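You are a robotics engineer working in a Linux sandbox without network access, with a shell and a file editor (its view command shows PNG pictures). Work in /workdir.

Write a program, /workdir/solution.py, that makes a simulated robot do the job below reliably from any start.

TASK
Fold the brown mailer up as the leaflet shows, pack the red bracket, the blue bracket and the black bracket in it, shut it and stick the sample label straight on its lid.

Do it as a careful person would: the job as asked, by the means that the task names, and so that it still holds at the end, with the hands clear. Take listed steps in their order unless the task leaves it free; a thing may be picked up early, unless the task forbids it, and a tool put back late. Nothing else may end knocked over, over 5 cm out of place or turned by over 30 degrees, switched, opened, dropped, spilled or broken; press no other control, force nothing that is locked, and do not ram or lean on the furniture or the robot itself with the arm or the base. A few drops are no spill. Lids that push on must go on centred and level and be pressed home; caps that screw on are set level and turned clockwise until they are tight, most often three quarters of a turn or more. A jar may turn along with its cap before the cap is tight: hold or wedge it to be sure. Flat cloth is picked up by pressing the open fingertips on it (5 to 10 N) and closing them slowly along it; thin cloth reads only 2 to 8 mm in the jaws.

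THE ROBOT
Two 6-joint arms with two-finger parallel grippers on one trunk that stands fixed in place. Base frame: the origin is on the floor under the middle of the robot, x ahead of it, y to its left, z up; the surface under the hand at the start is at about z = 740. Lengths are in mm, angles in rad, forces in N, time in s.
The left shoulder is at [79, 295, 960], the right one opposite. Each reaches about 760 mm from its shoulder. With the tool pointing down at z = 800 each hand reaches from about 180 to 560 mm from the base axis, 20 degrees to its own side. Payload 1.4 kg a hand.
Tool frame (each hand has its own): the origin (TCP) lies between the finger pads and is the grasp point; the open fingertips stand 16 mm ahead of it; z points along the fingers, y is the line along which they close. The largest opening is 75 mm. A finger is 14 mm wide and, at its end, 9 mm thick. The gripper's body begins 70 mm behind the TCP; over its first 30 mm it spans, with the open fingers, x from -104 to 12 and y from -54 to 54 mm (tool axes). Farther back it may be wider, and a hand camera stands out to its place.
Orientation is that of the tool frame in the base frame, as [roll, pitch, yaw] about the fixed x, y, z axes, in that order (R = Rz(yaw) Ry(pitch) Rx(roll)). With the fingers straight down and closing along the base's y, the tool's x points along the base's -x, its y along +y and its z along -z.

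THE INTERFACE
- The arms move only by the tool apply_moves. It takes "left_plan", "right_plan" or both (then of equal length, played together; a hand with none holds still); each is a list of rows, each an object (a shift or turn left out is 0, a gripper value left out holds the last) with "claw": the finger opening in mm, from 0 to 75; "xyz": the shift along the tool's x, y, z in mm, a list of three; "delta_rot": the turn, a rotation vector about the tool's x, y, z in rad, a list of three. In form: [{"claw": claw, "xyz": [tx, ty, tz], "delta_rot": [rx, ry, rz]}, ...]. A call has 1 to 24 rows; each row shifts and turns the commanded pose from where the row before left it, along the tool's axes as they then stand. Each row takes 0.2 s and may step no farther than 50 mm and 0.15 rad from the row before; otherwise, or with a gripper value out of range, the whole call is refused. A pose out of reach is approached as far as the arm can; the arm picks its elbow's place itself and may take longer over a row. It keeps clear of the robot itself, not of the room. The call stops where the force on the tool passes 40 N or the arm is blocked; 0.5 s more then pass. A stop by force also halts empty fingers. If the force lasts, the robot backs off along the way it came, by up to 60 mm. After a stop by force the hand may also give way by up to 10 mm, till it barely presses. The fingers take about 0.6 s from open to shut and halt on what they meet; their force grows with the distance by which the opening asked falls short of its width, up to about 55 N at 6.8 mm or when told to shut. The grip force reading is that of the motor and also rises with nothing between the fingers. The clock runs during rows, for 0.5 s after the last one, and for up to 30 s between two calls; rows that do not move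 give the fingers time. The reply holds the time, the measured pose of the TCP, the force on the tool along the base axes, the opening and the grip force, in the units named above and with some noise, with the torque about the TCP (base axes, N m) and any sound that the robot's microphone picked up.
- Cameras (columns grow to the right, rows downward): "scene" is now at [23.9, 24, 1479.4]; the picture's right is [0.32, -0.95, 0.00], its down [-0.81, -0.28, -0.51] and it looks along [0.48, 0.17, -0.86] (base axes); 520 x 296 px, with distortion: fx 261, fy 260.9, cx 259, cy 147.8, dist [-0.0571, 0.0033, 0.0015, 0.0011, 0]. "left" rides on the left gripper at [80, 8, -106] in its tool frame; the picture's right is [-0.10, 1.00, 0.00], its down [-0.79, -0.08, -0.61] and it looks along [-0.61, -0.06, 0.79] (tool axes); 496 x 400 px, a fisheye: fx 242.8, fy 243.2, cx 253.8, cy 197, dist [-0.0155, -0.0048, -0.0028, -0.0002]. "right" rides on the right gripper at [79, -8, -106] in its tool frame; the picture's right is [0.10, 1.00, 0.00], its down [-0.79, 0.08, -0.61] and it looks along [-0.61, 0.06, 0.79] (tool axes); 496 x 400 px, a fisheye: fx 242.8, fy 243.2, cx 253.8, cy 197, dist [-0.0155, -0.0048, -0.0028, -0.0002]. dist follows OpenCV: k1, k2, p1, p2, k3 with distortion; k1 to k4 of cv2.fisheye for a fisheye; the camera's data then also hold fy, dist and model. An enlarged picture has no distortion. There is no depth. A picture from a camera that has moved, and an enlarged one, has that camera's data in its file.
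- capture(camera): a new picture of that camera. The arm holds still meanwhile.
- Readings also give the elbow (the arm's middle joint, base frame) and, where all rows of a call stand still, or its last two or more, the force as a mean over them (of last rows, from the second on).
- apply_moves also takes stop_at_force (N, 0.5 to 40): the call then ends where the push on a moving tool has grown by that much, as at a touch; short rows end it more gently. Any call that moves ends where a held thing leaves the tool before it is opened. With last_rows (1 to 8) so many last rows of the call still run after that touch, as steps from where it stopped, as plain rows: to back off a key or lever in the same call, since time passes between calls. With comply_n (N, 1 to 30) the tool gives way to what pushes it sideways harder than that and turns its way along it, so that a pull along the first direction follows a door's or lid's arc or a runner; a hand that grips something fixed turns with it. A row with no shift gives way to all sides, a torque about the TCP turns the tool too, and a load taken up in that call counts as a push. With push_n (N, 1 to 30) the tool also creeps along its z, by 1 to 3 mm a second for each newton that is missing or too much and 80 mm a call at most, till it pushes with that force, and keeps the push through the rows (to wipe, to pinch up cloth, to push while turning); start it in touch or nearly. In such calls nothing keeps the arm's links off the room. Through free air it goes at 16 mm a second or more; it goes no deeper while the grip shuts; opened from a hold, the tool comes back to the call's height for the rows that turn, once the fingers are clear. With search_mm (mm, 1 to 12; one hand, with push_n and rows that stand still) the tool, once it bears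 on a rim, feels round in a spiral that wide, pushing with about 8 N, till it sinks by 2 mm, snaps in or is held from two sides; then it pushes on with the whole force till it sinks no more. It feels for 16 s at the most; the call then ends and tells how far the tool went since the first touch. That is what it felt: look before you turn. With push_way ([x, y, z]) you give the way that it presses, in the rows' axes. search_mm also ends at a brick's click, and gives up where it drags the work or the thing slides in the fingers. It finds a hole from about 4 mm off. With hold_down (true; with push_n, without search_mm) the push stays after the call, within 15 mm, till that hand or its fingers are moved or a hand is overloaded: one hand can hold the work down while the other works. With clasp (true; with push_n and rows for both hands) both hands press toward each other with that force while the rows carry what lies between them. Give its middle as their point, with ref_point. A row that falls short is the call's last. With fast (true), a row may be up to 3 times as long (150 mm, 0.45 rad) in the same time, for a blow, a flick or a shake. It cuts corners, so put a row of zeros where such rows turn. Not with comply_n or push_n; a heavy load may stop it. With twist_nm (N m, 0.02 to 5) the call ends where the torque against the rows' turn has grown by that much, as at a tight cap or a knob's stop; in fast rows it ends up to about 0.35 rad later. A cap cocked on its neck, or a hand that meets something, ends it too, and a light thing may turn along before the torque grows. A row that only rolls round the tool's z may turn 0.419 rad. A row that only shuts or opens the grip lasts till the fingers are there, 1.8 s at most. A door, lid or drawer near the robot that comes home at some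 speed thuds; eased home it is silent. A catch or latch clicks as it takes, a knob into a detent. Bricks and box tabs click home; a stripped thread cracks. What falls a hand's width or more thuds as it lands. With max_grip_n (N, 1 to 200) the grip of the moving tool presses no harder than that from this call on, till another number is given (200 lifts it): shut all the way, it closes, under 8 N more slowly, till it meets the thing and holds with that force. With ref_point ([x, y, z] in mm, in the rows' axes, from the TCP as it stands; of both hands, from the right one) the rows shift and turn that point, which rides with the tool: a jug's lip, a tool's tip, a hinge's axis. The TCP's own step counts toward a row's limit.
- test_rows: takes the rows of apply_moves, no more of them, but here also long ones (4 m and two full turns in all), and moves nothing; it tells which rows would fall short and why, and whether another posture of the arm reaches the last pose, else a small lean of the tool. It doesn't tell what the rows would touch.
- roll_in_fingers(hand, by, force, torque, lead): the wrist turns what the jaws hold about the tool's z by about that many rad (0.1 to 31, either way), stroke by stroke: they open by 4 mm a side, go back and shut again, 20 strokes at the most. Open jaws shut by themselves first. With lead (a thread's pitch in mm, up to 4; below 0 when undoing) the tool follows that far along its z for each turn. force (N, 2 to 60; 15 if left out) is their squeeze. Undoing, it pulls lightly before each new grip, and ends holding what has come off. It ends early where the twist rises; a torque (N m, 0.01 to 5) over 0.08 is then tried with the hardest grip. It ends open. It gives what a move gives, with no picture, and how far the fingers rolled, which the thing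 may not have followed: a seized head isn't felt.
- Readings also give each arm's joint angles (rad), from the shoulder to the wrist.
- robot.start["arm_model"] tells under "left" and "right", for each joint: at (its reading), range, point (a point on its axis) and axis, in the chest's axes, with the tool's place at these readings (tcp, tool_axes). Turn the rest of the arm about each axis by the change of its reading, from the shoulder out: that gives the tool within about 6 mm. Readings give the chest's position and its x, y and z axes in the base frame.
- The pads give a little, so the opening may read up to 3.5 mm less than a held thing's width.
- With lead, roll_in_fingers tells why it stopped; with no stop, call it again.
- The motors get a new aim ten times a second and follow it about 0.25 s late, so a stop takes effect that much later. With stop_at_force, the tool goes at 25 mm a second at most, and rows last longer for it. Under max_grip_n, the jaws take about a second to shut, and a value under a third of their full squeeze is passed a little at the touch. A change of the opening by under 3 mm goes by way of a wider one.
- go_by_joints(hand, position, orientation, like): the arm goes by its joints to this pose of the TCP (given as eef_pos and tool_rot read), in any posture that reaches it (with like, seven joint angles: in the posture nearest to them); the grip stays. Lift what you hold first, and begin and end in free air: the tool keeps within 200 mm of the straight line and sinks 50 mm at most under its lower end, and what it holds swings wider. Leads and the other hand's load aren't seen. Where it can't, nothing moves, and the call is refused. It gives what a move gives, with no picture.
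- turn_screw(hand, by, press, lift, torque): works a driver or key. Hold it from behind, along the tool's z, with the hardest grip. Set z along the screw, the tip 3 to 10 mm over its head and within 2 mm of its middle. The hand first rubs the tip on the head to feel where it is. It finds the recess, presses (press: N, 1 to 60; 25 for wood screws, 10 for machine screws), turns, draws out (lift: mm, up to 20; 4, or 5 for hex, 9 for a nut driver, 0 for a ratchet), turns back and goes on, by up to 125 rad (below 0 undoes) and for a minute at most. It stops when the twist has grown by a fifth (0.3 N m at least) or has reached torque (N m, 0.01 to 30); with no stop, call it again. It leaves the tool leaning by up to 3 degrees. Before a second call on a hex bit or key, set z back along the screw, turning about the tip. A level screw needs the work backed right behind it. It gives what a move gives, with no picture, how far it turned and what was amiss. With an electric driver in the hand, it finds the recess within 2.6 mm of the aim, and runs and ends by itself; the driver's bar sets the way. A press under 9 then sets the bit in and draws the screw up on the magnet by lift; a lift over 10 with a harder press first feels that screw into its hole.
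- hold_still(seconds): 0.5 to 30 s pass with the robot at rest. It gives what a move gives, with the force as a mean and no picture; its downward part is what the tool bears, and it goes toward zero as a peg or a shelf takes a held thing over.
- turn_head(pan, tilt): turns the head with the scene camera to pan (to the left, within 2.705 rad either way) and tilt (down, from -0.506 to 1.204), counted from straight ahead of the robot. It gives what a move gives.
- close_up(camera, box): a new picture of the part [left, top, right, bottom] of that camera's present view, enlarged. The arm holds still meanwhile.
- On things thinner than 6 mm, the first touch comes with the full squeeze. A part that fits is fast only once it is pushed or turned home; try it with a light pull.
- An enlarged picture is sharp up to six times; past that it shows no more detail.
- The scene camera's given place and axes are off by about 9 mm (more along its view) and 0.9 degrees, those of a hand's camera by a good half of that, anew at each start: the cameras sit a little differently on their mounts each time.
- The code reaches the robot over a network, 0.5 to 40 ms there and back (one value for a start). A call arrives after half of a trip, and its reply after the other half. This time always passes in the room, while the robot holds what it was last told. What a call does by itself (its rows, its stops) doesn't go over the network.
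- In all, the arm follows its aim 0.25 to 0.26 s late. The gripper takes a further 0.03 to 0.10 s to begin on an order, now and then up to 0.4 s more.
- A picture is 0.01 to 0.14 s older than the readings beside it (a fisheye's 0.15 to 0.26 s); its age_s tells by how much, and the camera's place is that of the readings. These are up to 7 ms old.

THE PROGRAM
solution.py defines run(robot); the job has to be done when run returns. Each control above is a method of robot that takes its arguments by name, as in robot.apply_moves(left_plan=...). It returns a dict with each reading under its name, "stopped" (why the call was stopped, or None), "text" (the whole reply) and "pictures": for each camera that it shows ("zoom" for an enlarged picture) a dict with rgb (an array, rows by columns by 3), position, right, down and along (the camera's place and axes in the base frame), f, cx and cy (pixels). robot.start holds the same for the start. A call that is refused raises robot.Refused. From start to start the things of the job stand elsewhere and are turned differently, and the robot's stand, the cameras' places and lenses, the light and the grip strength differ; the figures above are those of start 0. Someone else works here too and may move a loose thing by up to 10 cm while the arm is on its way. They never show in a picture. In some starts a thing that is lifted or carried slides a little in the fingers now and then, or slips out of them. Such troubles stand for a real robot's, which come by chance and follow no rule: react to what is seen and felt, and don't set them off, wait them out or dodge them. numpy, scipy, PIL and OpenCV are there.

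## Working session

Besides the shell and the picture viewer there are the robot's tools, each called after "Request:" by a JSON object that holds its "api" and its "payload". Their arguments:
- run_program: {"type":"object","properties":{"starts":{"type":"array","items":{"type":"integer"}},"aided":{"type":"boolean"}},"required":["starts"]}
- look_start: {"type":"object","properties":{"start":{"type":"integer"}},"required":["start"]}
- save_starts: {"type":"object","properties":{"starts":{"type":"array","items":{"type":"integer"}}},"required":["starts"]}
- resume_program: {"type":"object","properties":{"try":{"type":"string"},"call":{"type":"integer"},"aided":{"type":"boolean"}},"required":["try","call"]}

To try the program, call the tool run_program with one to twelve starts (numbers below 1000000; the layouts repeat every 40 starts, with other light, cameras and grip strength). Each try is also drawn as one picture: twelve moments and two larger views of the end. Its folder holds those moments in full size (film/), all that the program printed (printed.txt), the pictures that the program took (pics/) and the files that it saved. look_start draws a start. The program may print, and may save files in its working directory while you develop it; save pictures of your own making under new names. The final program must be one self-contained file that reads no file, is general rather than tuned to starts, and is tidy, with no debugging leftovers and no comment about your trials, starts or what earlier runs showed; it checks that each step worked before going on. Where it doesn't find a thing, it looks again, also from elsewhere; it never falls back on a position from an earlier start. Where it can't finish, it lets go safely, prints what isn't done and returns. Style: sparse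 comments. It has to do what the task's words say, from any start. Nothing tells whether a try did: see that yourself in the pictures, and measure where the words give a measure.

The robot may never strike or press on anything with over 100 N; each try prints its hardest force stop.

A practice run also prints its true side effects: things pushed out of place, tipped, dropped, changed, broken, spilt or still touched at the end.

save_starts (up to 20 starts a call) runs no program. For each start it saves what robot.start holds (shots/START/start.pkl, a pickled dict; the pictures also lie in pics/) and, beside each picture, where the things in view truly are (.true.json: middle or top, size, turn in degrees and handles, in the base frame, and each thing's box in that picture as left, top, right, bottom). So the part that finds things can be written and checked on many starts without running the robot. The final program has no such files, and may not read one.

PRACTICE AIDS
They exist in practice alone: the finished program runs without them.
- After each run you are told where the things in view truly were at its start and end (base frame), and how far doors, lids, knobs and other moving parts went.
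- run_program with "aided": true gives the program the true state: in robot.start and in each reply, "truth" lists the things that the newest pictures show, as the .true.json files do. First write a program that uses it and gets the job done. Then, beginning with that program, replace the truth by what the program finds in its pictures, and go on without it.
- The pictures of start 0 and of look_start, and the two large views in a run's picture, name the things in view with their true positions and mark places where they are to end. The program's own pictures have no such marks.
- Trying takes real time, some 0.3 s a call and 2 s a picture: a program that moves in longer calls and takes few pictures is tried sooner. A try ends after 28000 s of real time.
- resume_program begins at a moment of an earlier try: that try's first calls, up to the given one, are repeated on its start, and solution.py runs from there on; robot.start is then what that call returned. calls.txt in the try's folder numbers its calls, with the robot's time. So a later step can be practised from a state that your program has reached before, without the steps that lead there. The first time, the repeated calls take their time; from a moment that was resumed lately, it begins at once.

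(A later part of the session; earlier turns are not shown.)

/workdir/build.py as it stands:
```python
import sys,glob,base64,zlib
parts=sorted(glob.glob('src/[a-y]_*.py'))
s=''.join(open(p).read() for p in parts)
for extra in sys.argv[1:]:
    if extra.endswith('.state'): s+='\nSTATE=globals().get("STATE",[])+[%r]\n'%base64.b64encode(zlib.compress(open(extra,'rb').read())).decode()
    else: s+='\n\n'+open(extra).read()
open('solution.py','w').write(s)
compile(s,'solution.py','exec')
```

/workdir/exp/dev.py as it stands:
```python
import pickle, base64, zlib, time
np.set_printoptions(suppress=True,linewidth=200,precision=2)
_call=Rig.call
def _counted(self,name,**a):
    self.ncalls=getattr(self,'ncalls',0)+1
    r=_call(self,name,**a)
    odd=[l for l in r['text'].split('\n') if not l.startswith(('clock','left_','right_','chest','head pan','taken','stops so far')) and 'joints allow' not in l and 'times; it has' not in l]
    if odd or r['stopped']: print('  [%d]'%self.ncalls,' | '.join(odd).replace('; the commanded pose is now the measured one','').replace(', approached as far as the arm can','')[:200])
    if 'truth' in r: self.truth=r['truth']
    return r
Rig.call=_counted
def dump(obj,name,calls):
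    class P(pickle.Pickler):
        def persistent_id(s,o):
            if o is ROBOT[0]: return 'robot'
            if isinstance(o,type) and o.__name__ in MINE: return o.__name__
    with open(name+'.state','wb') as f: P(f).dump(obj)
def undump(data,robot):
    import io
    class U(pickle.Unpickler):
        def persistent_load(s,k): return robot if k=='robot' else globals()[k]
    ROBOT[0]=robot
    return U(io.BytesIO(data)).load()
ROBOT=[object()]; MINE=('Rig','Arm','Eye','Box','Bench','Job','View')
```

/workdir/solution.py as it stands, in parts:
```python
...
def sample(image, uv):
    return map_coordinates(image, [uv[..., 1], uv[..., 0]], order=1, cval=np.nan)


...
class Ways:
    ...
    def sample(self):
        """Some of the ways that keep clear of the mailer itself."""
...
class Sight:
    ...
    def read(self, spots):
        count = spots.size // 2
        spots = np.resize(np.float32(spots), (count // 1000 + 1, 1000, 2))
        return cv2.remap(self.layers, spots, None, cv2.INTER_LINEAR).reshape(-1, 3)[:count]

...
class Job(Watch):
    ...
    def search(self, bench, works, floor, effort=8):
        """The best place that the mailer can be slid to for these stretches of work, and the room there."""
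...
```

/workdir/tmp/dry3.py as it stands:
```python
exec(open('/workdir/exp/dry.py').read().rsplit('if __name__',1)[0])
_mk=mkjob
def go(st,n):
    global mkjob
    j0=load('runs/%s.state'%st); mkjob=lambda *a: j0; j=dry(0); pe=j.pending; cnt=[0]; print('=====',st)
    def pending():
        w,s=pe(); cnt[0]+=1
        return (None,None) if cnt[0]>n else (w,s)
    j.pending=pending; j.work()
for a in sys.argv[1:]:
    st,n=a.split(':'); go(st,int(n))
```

```bash
cd /workdir; rm -rf keep/src_138; cp -r src keep/src_138; python3 build.py; wc solution.py; grep -n '"clock"\|\x27clock\x27' exp/dev.py | head -3 | cut -c1-200; python3 - <<'EOF'
import ast,re,random,builtins
s=open('/workdir/solution.py').read(); t=ast.parse(s)
names=[n.name for n in ast.walk(t) if isinstance(n,(ast.FunctionDef,ast.ClassDef))]
tops=[x.id for n in t.body if isinstance(n,ast.Assign) for tt in n.targets for x in ast.walk(tt) if isinstance(x,ast.Name)]
imps=[(a.asname or a.name) for n in t.body if isinstance(n,(ast.Import,ast.ImportFrom)) for a in n.names]
print('unused',[n for n in set(names+tops+imps) if len(re.findall(r'\b'+re.escape(n)+r'\b',s))<2])
import importlib.util,symtable
sp=importlib.util.spec_from_file_location('solution','/workdir/solution.py'); m=importlib.util.module_from_spec(sp); sp.loader.exec_module(m)
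def walk(tb):
    for y in tb.get_symbols():
        if y.is_global() and y.is_referenced() and not hasattr(m,y.get_name()) and not hasattr(builtins,y.get_name()): print('undefined',y.get_name(),tb.get_name())
    for c in tb.get_children(): walk(c)
walk(symtable.symtable(s,'s','exec'))
print([l.strip()[:110] for l in s.splitlines() if re.search(r'\bprint\(|open\(|truth|pickle|imwrite',l)])
print([l.strip()[:130] for l in s.splitlines() if '#' in l and '-----' not in l])
r=random.SystemRandom(); lay=r.sample(range(40),10); print([40*r.randrange(5,100)+k for k in lay])
EOF
```

```text
  3442  20599 164999 solution.py
unused ['run', '__getitem__', 'SPRING']
undefined b top
undefined x top
undefined y top
undefined yaw top
undefined a top
undefined side top
undefined name top
undefined p top
['print("While trying to %s: %s" % (what, trouble))', 'print("Giving up: %s. Not done: %s." % (trouble, ", ".join(job.undone())))']
['GIVE = vec(0, 0.00075, 0.0003, 0.0055, 0.007, 0)  # unread bending, rad per N m', "SOFT = 1 / vec(80, 80, 80, 10.5, 10, 10)  # the motors' yield, rad per N m", 'DRAG = vec(2.5, 7, 4, 4, 6, 4.5) / 1000  # how far friction makes each joint trail, rad', 'AMPLE = 28  # gaps are not told apart beyond this', '# Balls (x, y, z, radius) that stand for the hand, the two wrist links and the forearm.', 'GUARDS = np.r_[RADII[:-2], 78, 96]  # the robot keeps the other arm farther from an elbow', 'SPRING = 0.58  # the share of a fold that a crease keeps', "# The back wall's fold, the base's pitch, the held ear's fold, and the push downward.", "# The trailing finger's place (x, z), the opening, the push inward, and whether it bears down.", "# The trailing finger's place (x, z), the opening, the leans outward and forward, the pushes inward and down.", "# The lid's slope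, the tuck's fold, and the push on the tuck.", '# Where the mailer suits the arms best, if the bench has room for it there.', '# How far the blank is drawn while its back wall is raised.', "PATIENCE = 3300  # s on the robot's clock, after which no step is tried anew"]
[1897, 1187, 2938, 3758, 2959, 894, 3864, 1710, 3807, 2861]
grep: warning: stray \ before x
grep: warning: stray \ before x
```

```bash
cd /workdir; grep -n "SPRING" src/*.py exp/*.py tmp/dry3.py | cut -c1-140 | head; sed -i '/^SPRING = 0.58/d' src/*.py; grep -rn "clock" exp/*.py src/*.py | cut -c1-160 | head -5; python3 - <<'EOF'
import pickle
b=open('/workdir/runs/137_start89/s905.state','rb').read(); print(len(b), b.count(b'clock'))
i=b.find(b'clock'); print(b[i-60:i+120])
EOF
python3 build.py; python3 -c "import solution; print(solution.run)"; grep -n -B3 -A3 "^AMPLE" solution.py | head -12; tail -14 solution.py; cp solution.py keep/solution_138.py
```

```text
src/g_ways.py:70:SPRING = 0.58  # the share of a fold that a crease keeps
exp/dev.py:7:    odd=[l for l in r['text'].split('\n') if not l.startswith(('clock','left_','right_','chest','head pan','taken','stops so far')) and 'joints all
exp/e14.py:8:    t=g.last['clock']
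exp/e14.py:10:        g.grip(left=c); print(c,g['left'].width,round(g.last['clock']-t,2),end=' | '); t=g.last['clock']
src/d_see.py:14:    """Points along a counter-clockwise outline, and the outward normals there."""
src/n_job.py:108:PATIENCE = 3300  # s on the robot's clock, after which no step is tried anew
16933 0
b''
<function run at 0x7f4675d43f60>
864-
865-# ---------------------------------------------------------------- the hand's bulk
866-
867:AMPLE = 28  # gaps are not told apart beyond this
868-
869-
870-class Block:
                self.withdraw()
                self.observe()


def run(robot):
    job = Job(robot)
    try:
        job.get_ready()
        job.observe()
        job.work()
    except job.troubles as trouble:
        print("Giving up: %s. Not done: %s." % (trouble, ", ".join(job.undone())))
        if job.box:
            job.withdraw()
```

```bash
cd /workdir; sed -n 64,74p src/g_ways.py; python3 - <<'EOF'
s=open('/workdir/solution.py').read(); print(s.count('\n\n\n\n'), max(map(len,s.splitlines())))
EOF
```

```text
    return np.sign(r[..., 1] @ direction)


# ---------------------------------------------------------------- ways to raise the front and back walls

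WALL = LID_Y - WALL_Y


def prying(box, hand):
    """One finger stands on the base while the other presses on the front wall's edge and rolls up with it."""
    rolls = (14,) if box.angles["front"] < 4 else (18, 22, 26, 30, 34)
0 142
```

Request:
{"api": "run_program", "payload": {"starts": [1897,1187,2938,3758,2959,894,3864,1710], "aided": false}}

```text
start 1897: the program ran to its end; ended at 1829 s after 997 calls; force stops 0; side effects: sample red was dropped, not set down; picture: runs/138_start1897/film.png
truly, at the start (base frame, mm): brown mailer middle [479.0, 167.0, 741.0], turned -66.0 degrees; red bracket middle [345.0, 5.0, 758.0], turned 58.0 degrees; brown mailer inside top [483.0, 169.0, 743.0], turned -66.0 degrees; blue bracket middle [635.0, -202.0, 758.0], turned 101.0 degrees; black bracket middle [391.0, -75.0, 758.0], turned 85.0 degrees; sample label middle [450.0, -186.0, 815.0], turned -81.0 degrees; brown mailer left front ear middle [356.0, 239.0, 741.0], turned to -0.0 degrees (shut 90.0, open 0.0); pallet bracket middle [420.0, -531.0, 762.0], turned -87.0 degrees; pallet bracket middle [420.0, -477.0, 762.0], turned -90.0 degrees; brown mailer front wall middle [401.0, 133.0, 741.0], turned to 0.0 degrees (shut 90.0, open 0.0); pallet bracket middle [420.0, -423.0, 762.0], turned -93.0 degrees; brown mailer left outer wall middle [430.0, 279.0, 741.0], turned to -0.0 degrees (shut 90.0, open 0.0); brown mailer left wall top middle [417.0, 309.0, 741.0], turned to 0.0 degrees (shut 90.0, open 0.0); shallow bracket tray middle [470.0, -477.0, 747.0], turned -90.0 degrees; brown mailer left inner wall middle [404.0, 338.0, 741.0], turned to 0.0 degrees (shut 90.0, open 0.0); pallet bracket middle [520.0, -531.0, 762.0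], turned -89.0 degrees
truly, at the end (base frame, mm): brown mailer middle [484.0, 48.0, 741.0], turned -51.0 degrees; brown mailer inside top [487.0, 51.0, 743.0], turned -51.0 degrees; blue bracket middle [635.0, -202.0, 758.0], turned 101.0 degrees; black bracket middle [391.0, -75.0, 758.0], turned 85.0 degrees; sample label middle [450.0, -186.0, 815.0], turned -81.0 degrees; brown mailer left lid wing middle [466.0, 168.0, 855.0], turned to 0.8 degrees (shut 90.0, open 0.0); pallet bracket middle [420.0, -423.0, 762.0], turned -93.0 degrees; pallet bracket middle [420.0, -477.0, 762.0], turned -90.0 degrees; brown mailer tuck flap middle [536.0, 91.0, 934.0], turned to 0.0 degrees (shut 90.0, open 0.0); brown mailer left wall top middle [426.0, 118.0, 800.0], turned to 86.5 degrees (shut 90.0, open 0.0); brown mailer left outer wall middle [424.0, 120.0, 771.0], turned to 89.5 degrees (shut 90.0, open 0.0); pallet bracket middle [420.0, -531.0, 762.0], turned -87.0 degrees; brown mailer left inner wall middle [429.0, 115.0, 771.0], turned to 92.8 degrees (shut 90.0, open 0.0); label feeder middle [493.0, -179.0, 777.0], turned -81.0 degrees; pallet bracket middle [520.0, -423.0, 762.0], turned -88.0 degrees; brown mailer left front ear middle [401.0, 96.0, 771.0], turned to 89.5 degrees (shut 90.0, open 0.0)
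truly, parts that move: brown mailer left front ear turns from 90 (shut) to 0 (open) degrees: -0 at the start, -16.1 to 139.4 on the way, 89.5 at the end; brown mailer front wall turns from 90 (shut) to 0 (open) degrees: 0 at the start, 0 to 143.8 on the way, 86.2 at the end; brown mailer left outer wall turns from 90 (shut) to 0 (open) degrees: -0 at the start, -0 to 90.4 on the way, 89.5 at the end; brown mailer left wall top turns from 90 (shut) to 0 (open) degrees: 0 at the start, 0 to 108.1 on the way, 86.5 at the end; brown mailer left inner wall turns from 90 (shut) to 0 (open) degrees: 0 at the start, -7 to 98.7 on the way, 92.8 at the end; brown mailer left back ear turns from 90 (shut) to 0 (open) degrees: 0 at the start, -25.7 to 149.3 on the way, 89.5 at the end; brown mailer back wall turns from 90 (shut) to 0 (open) degrees: -0 at the start, -0.3 to 146.9 on the way, 86.7 at the end; brown mailer left lid wing turns from 90 (shut) to 0 (open) degrees: 0 at the start, 0 to 14.1 on the way, 0.8 at the end
While trying to pack the red bracket: the red bracket has slipped out of the fingers
While trying to pack the red bracket: the red bracket isn't to be seen
While trying to pack the red bracket: the red bracket isn't to be seen
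While trying to pack the red bracket: the red bracket isn't to be seen
While trying to pack the red bracket: the red bracket isn't to be seen
While trying to pack the red bracket: the red bracket isn't to be seen
Giving up: couldn't pack the red bracket. Not done: pack the brackets, shut the lid, stick the label on.

start 1187: the program ran to its end; ended at 1872 s after 972 calls; force stops 0; side effects: none; picture: runs/138_start1187/film.png
truly, at the start (base frame, mm): brown mailer middle [505.0, 308.0, 741.0], turned -86.0 degrees; red bracket middle [400.0, 29.0, 758.0], turned -75.0 degrees; brown mailer inside top [509.0, 308.0, 743.0], turned -86.0 degrees; blue bracket middle [542.0, 23.0, 758.0], turned -50.0 degrees; black bracket middle [413.0, -59.0, 758.0], turned -154.0 degrees; sample label middle [622.0, -44.0, 815.0], turned -88.0 degrees; brown mailer right front ear middle [430.0, 187.0, 741.0], turned to -0.0 degrees (shut 90.0, open 0.0); brown mailer front wall middle [420.0, 302.0, 741.0], turned to 0.0 degrees (shut 90.0, open 0.0); pallet bracket middle [470.0, -331.0, 762.0], turned -87.0 degrees; pallet bracket middle [470.0, -277.0, 762.0], turned -90.0 degrees; brown mailer right outer wall middle [514.0, 186.0, 741.0], turned to -0.0 degrees (shut 90.0, open 0.0); brown mailer left front ear middle [413.0, 416.0, 741.0], turned to -0.0 degrees (shut 90.0, open 0.0); brown mailer right wall top middle [517.0, 153.0, 741.0], turned to 0.0 degrees (shut 90.0, open 0.0); pallet bracket middle [470.0, -223.0, 762.0], turned -93.0 degrees; brown mailer right inner wall middle [519.0, 122.0, 741.0], turned to 0.0 degrees (shut 90.0, open 0.0); shallow bracket tray middle [520.0, -277.0, 747.0], turned -90.0 degrees
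truly, at the end (base frame, mm): brown mailer middle [431.0, 28.0, 741.0], turned -69.0 degrees; sample label middle [433.0, 10.0, 798.0], turned -71.0 degrees; pallet bracket middle [470.0, -331.0, 762.0], turned -87.0 degrees; pallet bracket middle [470.0, -277.0, 762.0], turned -90.0 degrees; brown mailer left wall top middle [399.0, 112.0, 800.0], turned to 84.1 degrees (shut 90.0, open 0.0); pallet bracket middle [470.0, -223.0, 762.0], turned -93.0 degrees; brown mailer left outer wall middle [398.0, 115.0, 771.0], turned to 89.5 degrees (shut 90.0, open 0.0); brown mailer left front ear middle [367.0, 100.0, 772.0], turned to 89.4 degrees (shut 90.0, open 0.0); brown mailer left inner wall middle [400.0, 109.0, 772.0], turned to 95.1 degrees (shut 90.0, open 0.0); brown mailer left lid wing middle [409.0, 102.0, 776.0], turned to 103.1 degrees (shut 90.0, open 0.0); shallow bracket tray middle [520.0, -277.0, 747.0], turned -90.0 degrees; pallet bracket middle [570.0, -331.0, 762.0], turned -89.0 degrees; pallet bracket middle [570.0, -277.0, 762.0], turned -92.0 degrees; brown mailer right front ear middle [430.0, -69.0, 772.0], turned to 89.4 degrees (shut 90.0, open 0.0); brown mailer right wall top middle [463.0, -57.0, 800.0], turned to 81.1 degrees (shut 90.0, open 0.0); pallet bracket middle [570.0, -223.0, 762.0], turned -88.0 degrees
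truly, parts that move: brown mailer right front ear turns from 90 (shut) to 0 (open) degrees: -0 at the start, -17.1 to 141.2 on the way, 89.4 at the end; brown mailer front wall turns from 90 (shut) to 0 (open) degrees: 0 at the start, 0 to 144.2 on the way, 83.6 at the end; brown mailer right outer wall turns from 90 (shut) to 0 (open) degrees: -0 at the start, -0.1 to 90.5 on the way, 89.5 at the end; brown mailer left front ear turns from 90 (shut) to 0 (open) degrees: -0 at the start, -17.1 to 136.3 on the way, 89.4 at the end; brown mailer right wall top turns from 90 (shut) to 0 (open) degrees: 0 at the start, 0 to 90.4 on the way, 81.1 at the end; brown mailer right inner wall turns from 90 (shut) to 0 (open) degrees: 0 at the start, -7.9 to 110.2 on the way, 98.1 at the end; brown mailer left outer wall turns from 90 (shut) to 0 (open) degrees: -0 at the start, -0 to 90.5 on the way, 89.5 at the end; brown mailer left wall top turns from 90 (shut) to 0 (open) degrees: 0 at the start, -0.1 to 107.3 on the way, 84.1 at the end

start 2938: the program ran to its end; ended at 2093 s after 1116 calls; force stops 3, the hardest at 40 N; side effects: none; picture: runs/138_start2938/film.png
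truly, at the start (base frame, mm): brown mailer middle [419.0, 288.0, 741.0], turned -78.0 degrees; red bracket middle [364.0, -11.0, 758.0], turned 82.0 degrees; brown mailer inside top [423.0, 289.0, 743.0], turned -78.0 degrees; blue bracket middle [444.0, -30.0, 758.0], turned -15.0 degrees; black bracket middle [444.0, -165.0, 758.0], turned 83.0 degrees; sample label middle [565.0, -81.0, 815.0], turned -69.0 degrees; pallet bracket middle [420.0, -381.0, 762.0], turned -87.0 degrees; pallet bracket middle [420.0, -327.0, 762.0], turned -90.0 degrees; brown mailer right front ear middle [361.0, 158.0, 741.0], turned to -0.0 degrees (shut 90.0, open 0.0); pallet bracket middle [420.0, -273.0, 762.0], turned -93.0 degrees; brown mailer front wall middle [335.0, 270.0, 741.0], turned to 0.0 degrees (shut 90.0, open 0.0); shallow bracket tray middle [470.0, -327.0, 747.0], turned -90.0 degrees; brown mailer right outer wall middle [445.0, 168.0, 741.0], turned to -0.0 degrees (shut 90.0, open 0.0); brown mailer right wall top middle [452.0, 137.0, 741.0], turned to 0.0 degrees (shut 90.0, open 0.0); pallet bracket middle [520.0, -381.0, 762.0], turned -89.0 degrees; brown mailer right inner wall middle [459.0, 106.0, 741.0], turned to 0.0 degrees (shut 90.0, open 0.0)
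truly, at the end (base frame, mm): brown mailer middle [409.0, -115.0, 741.0], turned -100.0 degrees; sample label middle [406.0, -130.0, 799.0], turned -101.0 degrees; brown mailer right wall top middle [394.0, -204.0, 800.0], turned to 80.2 degrees (shut 90.0, open 0.0); brown mailer right front ear middle [361.0, -199.0, 770.0], turned to 89.5 degrees (shut 90.0, open 0.0); pallet bracket middle [420.0, -327.0, 762.0], turned -90.0 degrees; brown mailer right outer wall middle [393.0, -208.0, 771.0], turned to 89.6 degrees (shut 90.0, open 0.0); brown mailer right inner wall middle [394.0, -201.0, 772.0], turned to 99.0 degrees (shut 90.0, open 0.0); brown mailer right lid wing middle [399.0, -192.0, 776.0], turned to 103.2 degrees (shut 90.0, open 0.0); pallet bracket middle [420.0, -273.0, 762.0], turned -93.0 degrees; pallet bracket middle [420.0, -381.0, 762.0], turned -87.0 degrees; brown mailer lid middle [412.0, -116.0, 797.0], turned to 93.8 degrees (shut 90.0, open 0.0); shallow bracket tray middle [470.0, -327.0, 747.0], turned -90.0 degrees; brown mailer front wall middle [352.0, -106.0, 770.0], turned to 87.3 degrees (shut 90.0, open 0.0); brown mailer tuck flap middle [357.0, -106.0, 769.0], turned to 85.4 degrees (shut 90.0, open 0.0); pallet bracket middle [520.0, -327.0, 762.0], turned -92.0 degrees; pallet bracket middle [520.0, -273.0, 762.0], turned -88.0 degrees
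truly, parts that move: brown mailer right front ear turns from 90 (shut) to 0 (open) degrees: -0 at the start, -29.7 to 143.6 on the way, 89.5 at the end; brown mailer front wall turns from 90 (shut) to 0 (open) degrees: 0 at the start, 0 to 147.4 on the way, 87.3 at the end; brown mailer right outer wall turns from 90 (shut) to 0 (open) degrees: -0 at the start, -0 to 91.1 on the way, 89.6 at the end; brown mailer right wall top turns from 90 (shut) to 0 (open) degrees: 0 at the start, -0.1 to 96.5 on the way, 80.2 at the end; brown mailer right inner wall turns from 90 (shut) to 0 (open) degrees: 0 at the start, -10.6 to 107.3 on the way, 99 at the end; brown mailer left front ear turns from 90 (shut) to 0 (open) degrees: -0 at the start, -29.7 to 146.1 on the way, 89.5 at the end; brown mailer left outer wall turns from 90 (shut) to 0 (open) degrees: -0 at the start, -0.1 to 90.6 on the way, 89.5 at the end; brown mailer left wall top turns from 90 (shut) to 0 (open) degrees: 0 at the start, -0.2 to 103.5 on the way, 84.3 at the end
While trying to raise the front wall: stopped in row 1 (left hand): the force on the tool passed its limit at 40 N (the readings are from after the stop); the commanded pose is now the measured one
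While trying to raise the front wall: stopped in row 1 (left hand): the force on the tool passed its limit at 40 N (the readings are from after the stop); the commanded pose is now the measured one
While trying to raise the front wall: stopped in row 1 (left hand): the force on the tool passed its limit at 40 N (the readings are from after the stop); the commanded pose is now the measured one
While trying to pack the blue bracket: the fingers missed the blue bracket
While trying to pack the blue bracket: the fingers missed the blue bracket
While trying to pack the blue bracket: the right hand has no room

start 3758: the program ran to its end; ended at 1936 s after 1002 calls; force stops 0; side effects: none; picture: runs/138_start3758/film.png
truly, at the start (base frame, mm): brown mailer middle [404.0, 88.0, 741.0], turned -58.0 degrees; red bracket middle [316.0, -170.0, 758.0], turned -11.0 degrees; brown mailer inside top [407.0, 90.0, 743.0], turned -58.0 degrees; blue bracket middle [440.0, -279.0, 758.0], turned -141.0 degrees; black bracket middle [407.0, -167.0, 758.0], turned 7.0 degrees; sample label middle [572.0, -117.0, 815.0], turned -94.0 degrees; brown mailer front wall middle [331.0, 43.0, 741.0], turned to 0.0 degrees (shut 90.0, open 0.0); brown mailer left front ear middle [272.0, 141.0, 741.0], turned to -0.0 degrees (shut 90.0, open 0.0); brown mailer left outer wall middle [339.0, 192.0, 741.0], turned to -0.0 degrees (shut 90.0, open 0.0); brown mailer left wall top middle [322.0, 220.0, 741.0], turned to 0.0 degrees (shut 90.0, open 0.0); brown mailer left inner wall middle [305.0, 247.0, 741.0], turned to 0.0 degrees (shut 90.0, open 0.0); pallet bracket middle [370.0, -373.0, 762.0], turned -93.0 degrees; brown mailer right front ear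 middle [393.0, -54.0, 741.0], turned to -0.0 degrees (shut 90.0, open 0.0); brown mailer back wall middle [477.0, 133.0, 741.0], turned to -0.0 degrees (shut 90.0, open 0.0); brown mailer left back ear middle [415.0, 230.0, 741.0], turned to 0.0 degrees (shut 90.0, open 0.0); brown mailer right outer wall middle [468.0, -16.0, 741.0], turned to -0.0 degrees (shut 90.0, open 0.0)
truly, at the end (base frame, mm): brown mailer middle [450.0, -31.0, 741.0], turned -69.0 degrees; sample label middle [442.0, -27.0, 799.0], turned -67.0 degrees; pallet bracket middle [370.0, -373.0, 762.0], turned -93.0 degrees; pallet bracket middle [370.0, -427.0, 762.0], turned -90.0 degrees; pallet bracket middle [370.0, -481.0, 762.0], turned -87.0 degrees; pallet bracket middle [470.0, -373.0, 762.0], turned -88.0 degrees; shallow bracket tray middle [420.0, -427.0, 747.0], turned -90.0 degrees; pallet bracket middle [470.0, -427.0, 762.0], turned -92.0 degrees; pallet bracket middle [470.0, -481.0, 762.0], turned -89.0 degrees; brown mailer right wall top middle [483.0, -115.0, 800.0], turned to 79.7 degrees (shut 90.0, open 0.0); brown mailer right front ear middle [451.0, -127.0, 771.0], turned to 89.5 degrees (shut 90.0, open 0.0); brown mailer left wall top middle [417.0, 53.0, 800.0], turned to 82.3 degrees (shut 90.0, open 0.0); brown mailer right outer wall middle [484.0, -118.0, 771.0], turned to 89.6 degrees (shut 90.0, open 0.0); brown mailer right inner wall middle [481.0, -111.0, 772.0], turned to 99.5 degrees (shut 90.0, open 0.0); brown mailer right lid wing middle [482.0, -101.0, 776.0], turned to 103.1 degrees (shut 90.0, open 0.0); brown mailer front wall middle [395.0, -52.0, 770.0], turned to 85.4 degrees (shut 90.0, open 0.0)
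truly, parts that move: brown mailer front wall turns from 90 (shut) to 0 (open) degrees: 0 at the start, 0 to 147.4 on the way, 85.4 at the end; brown mailer left front ear turns from 90 (shut) to 0 (open) degrees: -0 at the start, -29.5 to 145.8 on the way, 89.5 at the end; brown mailer left outer wall turns from 90 (shut) to 0 (open) degrees: -0 at the start, -0 to 90.8 on the way, 89.5 at the end; brown mailer left wall top turns from 90 (shut) to 0 (open) degrees: 0 at the start, -0.1 to 98.9 on the way, 82.3 at the end; brown mailer left inner wall turns from 90 (shut) to 0 (open) degrees: 0 at the start, -7 to 110 on the way, 96.9 at the end; brown mailer right front ear turns from 90 (shut) to 0 (open) degrees: -0 at the start, -29.5 to 140.9 on the way, 89.5 at the end; brown mailer back wall turns from 90 (shut) to 0 (open) degrees: -0 at the start, -0.1 to 146.4 on the way, 87.8 at the end; brown mailer left back ear turns from 90 (shut) to 0 (open) degrees: 0 at the start, -24 to 146.9 on the way, 89.5 at the end

start 2959: the program ran to its end; ended at 2325 s after 1186 calls; force stops 0; side effects: none; picture: runs/138_start2959/film.png
truly, at the start (base frame, mm): brown mailer middle [395.0, 105.0, 741.0], turned -8.0 degrees; red bracket middle [350.0, -98.0, 758.0], turned -72.0 degrees; brown mailer inside top [395.0, 109.0, 743.0], turned -8.0 degrees; blue bracket middle [530.0, -329.0, 758.0], turned -54.0 degrees; black bracket middle [242.0, -257.0, 758.0], turned 156.0 degrees; sample label middle [441.0, -147.0, 815.0], turned -70.0 degrees; brown mailer left front ear middle [270.0, 37.0, 741.0], turned to -0.0 degrees (shut 90.0, open 0.0); brown mailer left outer wall middle [274.0, 121.0, 741.0], turned to -0.0 degrees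 (shut 90.0, open 0.0); brown mailer left wall top middle [241.0, 126.0, 741.0], turned to -0.0 degrees (shut 90.0, open 0.0); label feeder middle [482.0, -133.0, 777.0], turned -70.0 degrees; brown mailer left inner wall middle [210.0, 130.0, 741.0], turned to -0.0 degrees (shut 90.0, open 0.0); brown mailer front wall middle [383.0, 20.0, 741.0], turned to 0.0 degrees (shut 90.0, open 0.0); brown mailer left back ear middle [293.0, 204.0, 741.0], turned to 0.0 degrees (shut 90.0, open 0.0); brown mailer back wall middle [407.0, 189.0, 741.0], turned to -0.0 degrees (shut 90.0, open 0.0); brown mailer right front ear middle [497.0, 5.0, 741.0], turned to -0.0 degrees (shut 90.0, open 0.0); pallet bracket middle [320.0, -423.0, 762.0], turned -93.0 degrees
truly, at the end (base frame, mm): brown mailer middle [444.0, 255.0, 741.0], turned -90.0 degrees; red bracket middle [381.0, -327.0, 758.0], turned -91.0 degrees; brown mailer inside top [448.0, 255.0, 743.0], turned -90.0 degrees; blue bracket middle [530.0, -329.0, 758.0], turned -54.0 degrees; black bracket middle [242.0, -257.0, 758.0], turned 156.0 degrees; sample label middle [446.0, -145.0, 815.0], turned -78.0 degrees; brown mailer tuck flap middle [511.0, 255.0, 934.0], turned to 0.0 degrees (shut 90.0, open 0.0); brown mailer left lid wing middle [505.0, 358.0, 855.0], turned to 0.9 degrees (shut 90.0, open 0.0); brown mailer left wall top middle [443.0, 345.0, 800.0], turned to 82.6 degrees (shut 90.0, open 0.0); brown mailer lid middle [506.0, 255.0, 854.0], turned to 0.2 degrees (shut 90.0, open 0.0); pallet bracket middle [320.0, -423.0, 762.0], turned -93.0 degrees; brown mailer left front ear middle [409.0, 344.0, 771.0], turned to 89.5 degrees (shut 90.0, open 0.0); brown mailer front wall middle [385.0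, 254.0, 770.0], turned to 85.0 degrees (shut 90.0, open 0.0); brown mailer left inner wall middle [443.0, 341.0, 772.0], turned to 96.6 degrees (shut 90.0, open 0.0); brown mailer left outer wall middle [443.0, 348.0, 771.0], turned to 89.5 degrees (shut 90.0, open 0.0); pallet bracket middle [320.0, -477.0, 762.0], turned -90.0 degrees
truly, parts that move: brown mailer left front ear turns from 90 (shut) to 0 (open) degrees: -0 at the start, -24.1 to 141.8 on the way, 89.5 at the end; brown mailer left outer wall turns from 90 (shut) to 0 (open) degrees: -0 at the start, -0.1 to 90.4 on the way, 89.5 at the end; brown mailer left wall top turns from 90 (shut) to 0 (open) degrees: -0 at the start, -0.1 to 107 on the way, 82.6 at the end; brown mailer left inner wall turns from 90 (shut) to 0 (open) degrees: -0 at the start, -4.6 to 106.9 on the way, 96.6 at the end; brown mailer front wall turns from 90 (shut) to 0 (open) degrees: 0 at the start, 0 to 145.1 on the way, 85 at the end; brown mailer left back ear turns from 90 (shut) to 0 (open) degrees: 0 at the start, -26.1 to 150.4 on the way, 89.5 at the end; brown mailer back wall turns from 90 (shut) to 0 (open) degrees: -0 at the start, -0.3 to 147.1 on the way, 86.7 at the end; brown mailer right front ear turns from 90 (shut) to 0 (open) degrees: -0 at the start, -24.1 to 144.7 on the way, 85 at the end
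While trying to raise the left flap: the right hand has no free way
While trying to raise the left flap: the right hand has no free way
While trying to roll the left wall over: the right hand has no free way
While trying to roll the left wall over: the right hand has no free way
While trying to roll the left wall over: the right hand has no free way
While trying to raise the right flap: the fingers missed the inner wall
While trying to raise the right flap: the fingers missed the inner wall
While trying to raise the right flap: a side flap stays flat
While trying to raise the right flap: the fingers missed the inner wall
While trying to raise the right flap: the fingers missed the inner wall
While trying to raise the right flap: the fingers missed the inner wall
Giving up: couldn't raise the right flap. Not done: fold the mailer up, pack the brackets, shut the lid, stick the label on.

start 894: the program ran to its end; ended at 2243 s after 1219 calls; force stops 1, the hardest at 40 N; side effects: none; picture: runs/138_start894/film.png
truly, at the start (base frame, mm): brown mailer middle [427.0, 281.0, 741.0], turned -118.0 degrees; red bracket middle [506.0, -126.0, 758.0], turned -99.0 degrees; brown mailer inside top [431.0, 279.0, 743.0], turned -118.0 degrees; blue bracket middle [465.0, 37.0, 758.0], turned -95.0 degrees; black bracket middle [395.0, -26.0, 758.0], turned -92.0 degrees; sample label middle [611.0, -14.0, 815.0], turned -77.0 degrees; brown mailer right front ear middle [298.0, 220.0, 741.0], turned to -0.0 degrees (shut 90.0, open 0.0); brown mailer right outer wall middle [369.0, 173.0, 741.0], turned to -0.0 degrees (shut 90.0, open 0.0); brown mailer front wall middle [352.0, 322.0, 741.0], turned to 0.0 degrees (shut 90.0, open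 0.0); brown mailer right wall top middle [354.0, 145.0, 741.0], turned to 0.0 degrees (shut 90.0, open 0.0); pallet bracket middle [420.0, -331.0, 762.0], turned -87.0 degrees; brown mailer right inner wall middle [338.0, 117.0, 741.0], turned to 0.0 degrees (shut 90.0, open 0.0); pallet bracket middle [420.0, -277.0, 762.0], turned -90.0 degrees; brown mailer right back ear middle [447.0, 140.0, 741.0], turned to 0.0 degrees (shut 90.0, open 0.0); brown mailer back wall middle [502.0, 240.0, 741.0], turned to -0.0 degrees (shut 90.0, open 0.0); pallet bracket middle [420.0, -223.0, 762.0], turned -93.0 degrees
truly, at the end (base frame, mm): brown mailer middle [432.0, 49.0, 741.0], turned -71.0 degrees; red bracket middle [508.0, -125.0, 758.0], turned -101.0 degrees; brown mailer inside top [436.0, 50.0, 743.0], turned -71.0 degrees; blue bracket middle [347.0, -126.0, 758.0], turned -51.0 degrees; black bracket middle [450.0, -83.0, 758.0], turned -90.0 degrees; sample label middle [611.0, -14.0, 815.0], turned -77.0 degrees; brown mailer left lid wing middle [464.0, 169.0, 855.0], turned to 1.1 degrees (shut 90.0, open 0.0); pallet bracket middle [420.0, -331.0, 762.0], turned -87.0 degrees; pallet bracket middle [420.0, -277.0, 762.0], turned -90.0 degrees; brown mailer left wall top middle [403.0, 134.0, 800.0], turned to 81.8 degrees (shut 90.0, open 0.0); pallet bracket middle [420.0, -223.0, 762.0], turned -93.0 degrees; brown mailer tuck flap middle [506.0, 74.0, 934.0], turned to 0.1 degrees (shut 90.0, open 0.0); brown mailer left outer wall middle [402.0, 137.0, 771.0], turned to 89.5 degrees (shut 90.0, open 0.0); brown mailer left inner wall middle [404.0, 130.0, 772.0], turned to 97.4 degrees (shut 90.0, open 0.0); shallow bracket tray middle [470.0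, -277.0, 747.0], turned -90.0 degrees; pallet bracket middle [520.0, -331.0, 762.0], turned -89.0 degrees
truly, parts that move: brown mailer right front ear turns from 90 (shut) to 0 (open) degrees: -0 at the start, -23.9 to 130.2 on the way, 89.5 at the end; brown mailer right outer wall turns from 90 (shut) to 0 (open) degrees: -0 at the start, -0.5 to 90.4 on the way, 89.6 at the end; brown mailer front wall turns from 90 (shut) to 0 (open) degrees: 0 at the start, 0 to 145 on the way, 89.1 at the end; brown mailer right wall top turns from 90 (shut) to 0 (open) degrees: 0 at the start, -0.1 to 92.4 on the way, 79.3 at the end; brown mailer right inner wall turns from 90 (shut) to 0 (open) degrees: 0 at the start, -9.1 to 105.8 on the way, 99.8 at the end; brown mailer right back ear turns from 90 (shut) to 0 (open) degrees: 0 at the start, -31 to 171.5 on the way, 89.5 at the end; brown mailer back wall turns from 90 (shut) to 0 (open) degrees: -0 at the start, -0.5 to 145.3 on the way, 83.8 at the end; brown mailer left front ear turns from 90 (shut) to 0 (open) degrees: -0 at the start, -23.9 to 119.6 on the way, 89.5 at the end
While trying to raise the front wall: stopped in row 2 (left hand): the force on the tool passed its limit at 40 N (the readings are from after the stop); the commanded pose is now the measured one
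While trying to pack the black bracket: the fingers missed the black bracket
While trying to pack the black bracket: the fingers missed the black bracket
While trying to pack the black bracket: the fingers missed the black bracket
While trying to pack the black bracket: the fingers missed the black bracket
While trying to pack the black bracket: the fingers missed the black bracket
While trying to pack the black bracket: the fingers missed the black bracket
Giving up: couldn't pack the black bracket. Not done: pack the brackets, shut the lid, stick the label on.

start 3864: the program ran to its end; ended at 1958 s after 1015 calls; force stops 0; side effects: none; picture: runs/138_start3864/film.png
truly, at the start (base frame, mm): brown mailer middle [501.0, 293.0, 741.0], turned -87.0 degrees; red bracket middle [382.0, 82.0, 758.0], turned 176.0 degrees; brown mailer inside top [505.0, 293.0, 743.0], turned -87.0 degrees; blue bracket middle [627.0, -133.0, 758.0], turned 63.0 degrees; black bracket middle [466.0, -69.0, 758.0], turned 30.0 degrees; sample label middle [666.0, 19.0, 815.0], turned -101.0 degrees; brown mailer front wall middle [416.0, 289.0, 741.0], turned to 0.0 degrees (shut 90.0, open 0.0); brown mailer right front ear middle [423.0, 174.0, 741.0], turned to -0.0 degrees (shut 90.0, open 0.0); pallet bracket middle [470.0, -331.0, 762.0], turned -87.0 degrees; brown mailer left front ear middle [412.0, 404.0, 741.0], turned to -0.0 degrees (shut 90.0, open 0.0); pallet bracket middle [470.0, -277.0, 762.0], turned -90.0 degrees; brown mailer right outer wall middle [508.0, 171.0, 741.0], turned to -0.0 degrees (shut 90.0, open 0.0); brown mailer right wall top middle [509.0, 139.0, 741.0], turned to 0.0 degrees (shut 90.0, open 0.0); pallet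 bracket middle [470.0, -223.0, 762.0], turned -93.0 degrees; brown mailer right inner wall middle [511.0, 107.0, 741.0], turned to 0.0 degrees (shut 90.0, open 0.0); brown mailer left outer wall middle [495.0, 416.0, 741.0], turned to -0.0 degrees (shut 90.0, open 0.0)
truly, at the end (base frame, mm): brown mailer middle [437.0, 0.0, 741.0], turned -117.0 degrees; sample label middle [426.0, -11.0, 799.0], turned -116.0 degrees; pallet bracket middle [470.0, -331.0, 762.0], turned -87.0 degrees; pallet bracket middle [470.0, -277.0, 762.0], turned -90.0 degrees; pallet bracket middle [470.0, -223.0, 762.0], turned -93.0 degrees; brown mailer right wall top middle [397.0, -81.0, 800.0], turned to 79.5 degrees (shut 90.0, open 0.0); shallow bracket tray middle [520.0, -277.0, 747.0], turned -90.0 degrees; brown mailer right outer wall middle [395.0, -84.0, 771.0], turned to 89.6 degrees (shut 90.0, open 0.0); brown mailer right inner wall middle [398.0, -77.0, 772.0], turned to 99.7 degrees (shut 90.0, open 0.0); brown mailer right front ear middle [366.0, -65.0, 772.0], turned to 89.5 degrees (shut 90.0, open 0.0); brown mailer right lid wing middle [403.0, -70.0, 776.0], turned to 103.2 degrees (shut 90.0, open 0.0); brown mailer left front ear middle [447.0, 96.0, 772.0], turned to 89.4 degrees (shut 90.0, open 0.0); pallet bracket middle [570.0, -331.0, 762.0], turned -89.0 degrees; brown mailer left wall top middle [478.0, 80.0, 800.0], turned to 84.8 degrees (shut 90.0, open 0.0); pallet bracket middle [570.0, -277.0, 762.0], turned -92.0 degrees; pallet bracket middle [570.0, -223.0, 762.0], turned -88.0 degrees
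truly, parts that move: brown mailer front wall turns from 90 (shut) to 0 (open) degrees: 0 at the start, 0 to 147 on the way, 83.8 at the end; brown mailer right front ear turns from 90 (shut) to 0 (open) degrees: -0 at the start, -27.9 to 126.4 on the way, 89.5 at the end; brown mailer left front ear turns from 90 (shut) to 0 (open) degrees: -0 at the start, -27.9 to 141.8 on the way, 89.4 at the end; brown mailer right outer wall turns from 90 (shut) to 0 (open) degrees: -0 at the start, -0 to 90.5 on the way, 89.6 at the end; brown mailer right wall top turns from 90 (shut) to 0 (open) degrees: 0 at the start, -0.6 to 92 on the way, 79.5 at the end; brown mailer right inner wall turns from 90 (shut) to 0 (open) degrees: 0 at the start, -9.9 to 110.1 on the way, 99.7 at the end; brown mailer left outer wall turns from 90 (shut) to 0 (open) degrees: -0 at the start, -0 to 90.4 on the way, 89.5 at the end; brown mailer left wall top turns from 90 (shut) to 0 (open) degrees: 0 at the start, -0.1 to 98.1 on the way, 84.8 at the end
While trying to raise the right flap: a side flap stays flat
While trying to raise the right flap: a side flap stays flat

start 1710: the program ran to its end; ended at 2537 s after 1277 calls; force stops 0; side effects: none; picture: runs/138_start1710/film.png
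truly, at the start (base frame, mm): brown mailer middle [429.0, 250.0, 741.0], turned -115.0 degrees; red bracket middle [388.0, -96.0, 758.0], turned -167.0 degrees; brown mailer inside top [432.0, 248.0, 743.0], turned -115.0 degrees; blue bracket middle [404.0, -185.0, 758.0], turned -84.0 degrees; black bracket middle [310.0, -97.0, 758.0], turned 86.0 degrees; sample label middle [497.0, -62.0, 815.0], turned -115.0 degrees; pallet bracket middle [370.0, -431.0, 762.0], turned -87.0 degrees; pallet bracket middle [370.0, -377.0, 762.0], turned -90.0 degrees; pallet bracket middle [370.0, -323.0, 762.0], turned -93.0 degrees; brown mailer right front ear middle [304.0, 182.0, 741.0], turned to -0.0 degrees (shut 90.0, open 0.0); shallow bracket tray middle [420.0, -377.0, 747.0], turned -90.0 degrees; brown mailer right outer wall middle [377.0, 139.0, 741.0], turned to -0.0 degrees (shut 90.0, open 0.0); brown mailer right wall top middle [363.0, 109.0, 741.0], turned to 0.0 degrees (shut 90.0, open 0.0); brown mailer right inner wall middle [349.0, 81.0, 741.0], turned to 0.0 degrees (shut 90.0, open 0.0); pallet bracket middle [470.0, -431.0, 762.0], turned -89.0 degrees; pallet bracket middle [470.0, -377.0, 762.0], turned -92.0 degrees
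truly, at the end (base frame, mm): brown mailer middle [446.0, 150.0, 741.0], turned -100.0 degrees; red bracket middle [315.0, -204.0, 758.0], turned -51.0 degrees; brown mailer inside top [450.0, 150.0, 743.0], turned -100.0 degrees; blue bracket middle [404.0, -185.0, 758.0], turned -84.0 degrees; black bracket middle [337.0, -120.0, 758.0], turned -91.0 degrees; sample label middle [497.0, -60.0, 815.0], turned -116.0 degrees; pallet bracket middle [370.0, -323.0, 762.0], turned -93.0 degrees; pallet bracket middle [370.0, -377.0, 762.0], turned -90.0 degrees; brown mailer tuck flap middle [499.0, 141.0, 935.0], turned to -0.0 degrees (shut 90.0, open 0.0); brown mailer left lid wing middle [517.0, 243.0, 855.0], turned to 0.4 degrees (shut 90.0, open 0.0); pallet bracket middle [370.0, -431.0, 762.0], turned -87.0 degrees; brown mailer left wall top middle [461.0, 239.0, 799.0], turned to 91.0 degrees (shut 90.0, open 0.0); shallow bracket tray middle [420.0, -377.0, 747.0], turned -90.0 degrees; pallet bracket middle [470.0, -323.0, 762.0], turned -88.0 degrees; pallet bracket middle [470.0, -377.0, 762.0], turned -92.0 degrees; brown mailer left outer wall middle [461.0, 242.0, 771.0], turned to 89.5 degrees (shut 90.0, open 0.0)
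truly, parts that move: brown mailer right front ear turns from 90 (shut) to 0 (open) degrees: -0 at the start, -15 to 152.9 on the way, 87.6 at the end; brown mailer right outer wall turns from 90 (shut) to 0 (open) degrees: -0 at the start, -0 to 90.6 on the way, 51.6 at the end; brown mailer right wall top turns from 90 (shut) to 0 (open) degrees: 0 at the start, 0 to 98.4 on the way, 57.1 at the end; brown mailer right inner wall turns from 90 (shut) to 0 (open) degrees: 0 at the start, -1.6 to 86 on the way, 45.7 at the end; brown mailer front wall turns from 90 (shut) to 0 (open) degrees: 0 at the start, 0 to 142 on the way, 91.1 at the end; brown mailer left front ear turns from 90 (shut) to 0 (open) degrees: -0 at the start, -15 to 142.7 on the way, 89.5 at the end; brown mailer left outer wall turns from 90 (shut) to 0 (open) degrees: -0 at the start, -0 to 90.4 on the way, 89.5 at the end; brown mailer back wall turns from 90 (shut) to 0 (open) degrees: -0 at the start, -0 to 147.4 on the way, 91.2 at the end
While trying to roll the left wall over: the mailer doesn't lie on the bench as it should
While trying to roll the left wall over: the fingers missed the wall
While trying to roll the right wall over: the right hand has no room
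Giving up: couldn't roll the right wall over. Not done: fold the mailer up, pack the brackets, shut the lid, stick the label on.
```

```bash
cd /workdir; cmp solution.py keep/solution_138.py && echo same; ls runs/138_start1187/film | tail -5; python3 - <<'EOF'
from PIL import Image
print(Image.open('/workdir/runs/138_start1187/film.png').size)
EOF
```

```text
same
07_723s.png
08_893s.png
09_1263s.png
10_1533s.png
11_1872s.png
(1280, 1000)
```

View /workdir/runs/138_start1187/film.png

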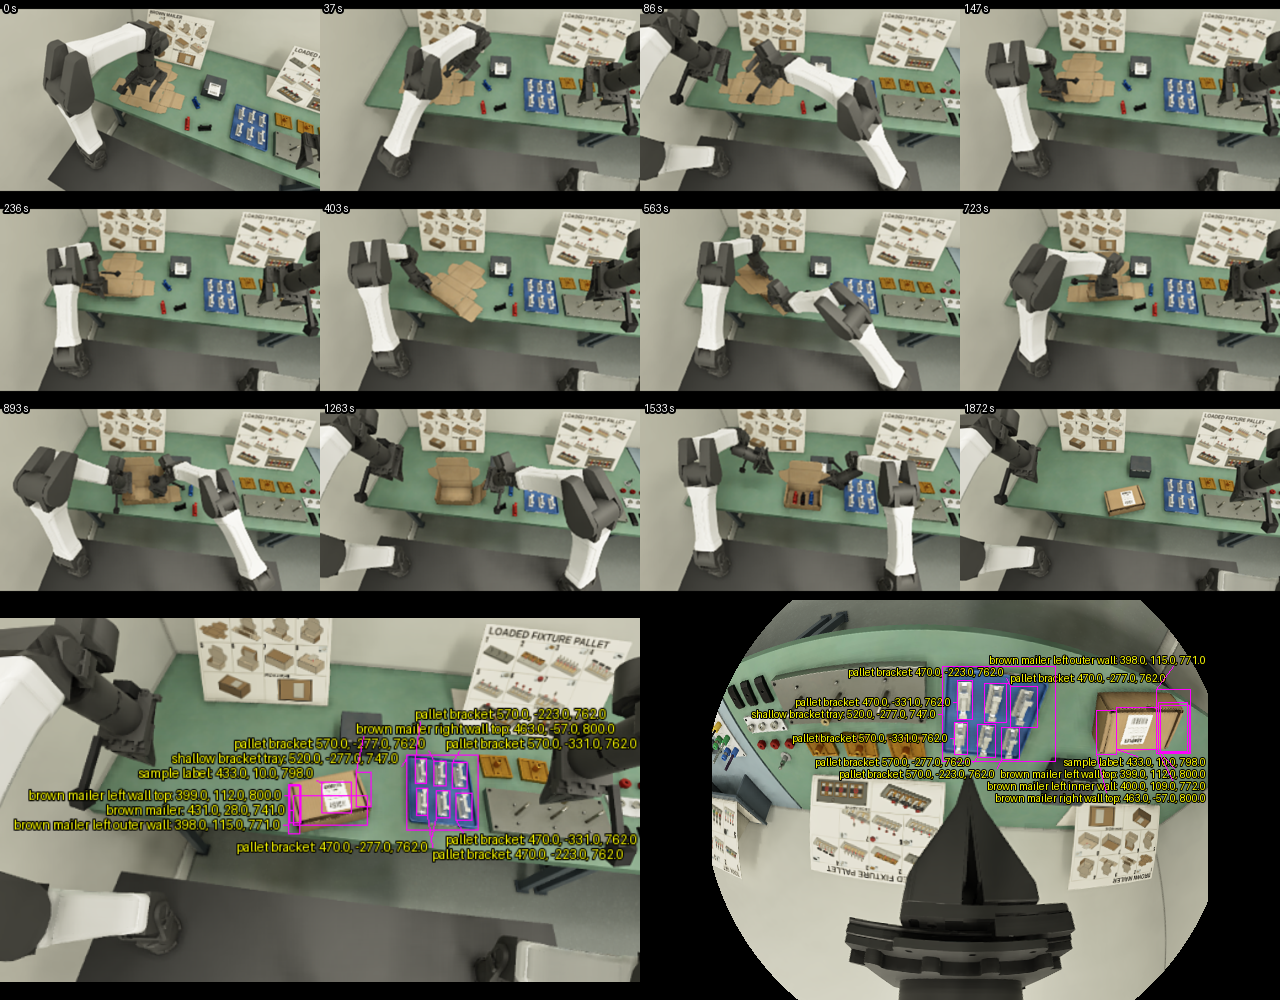

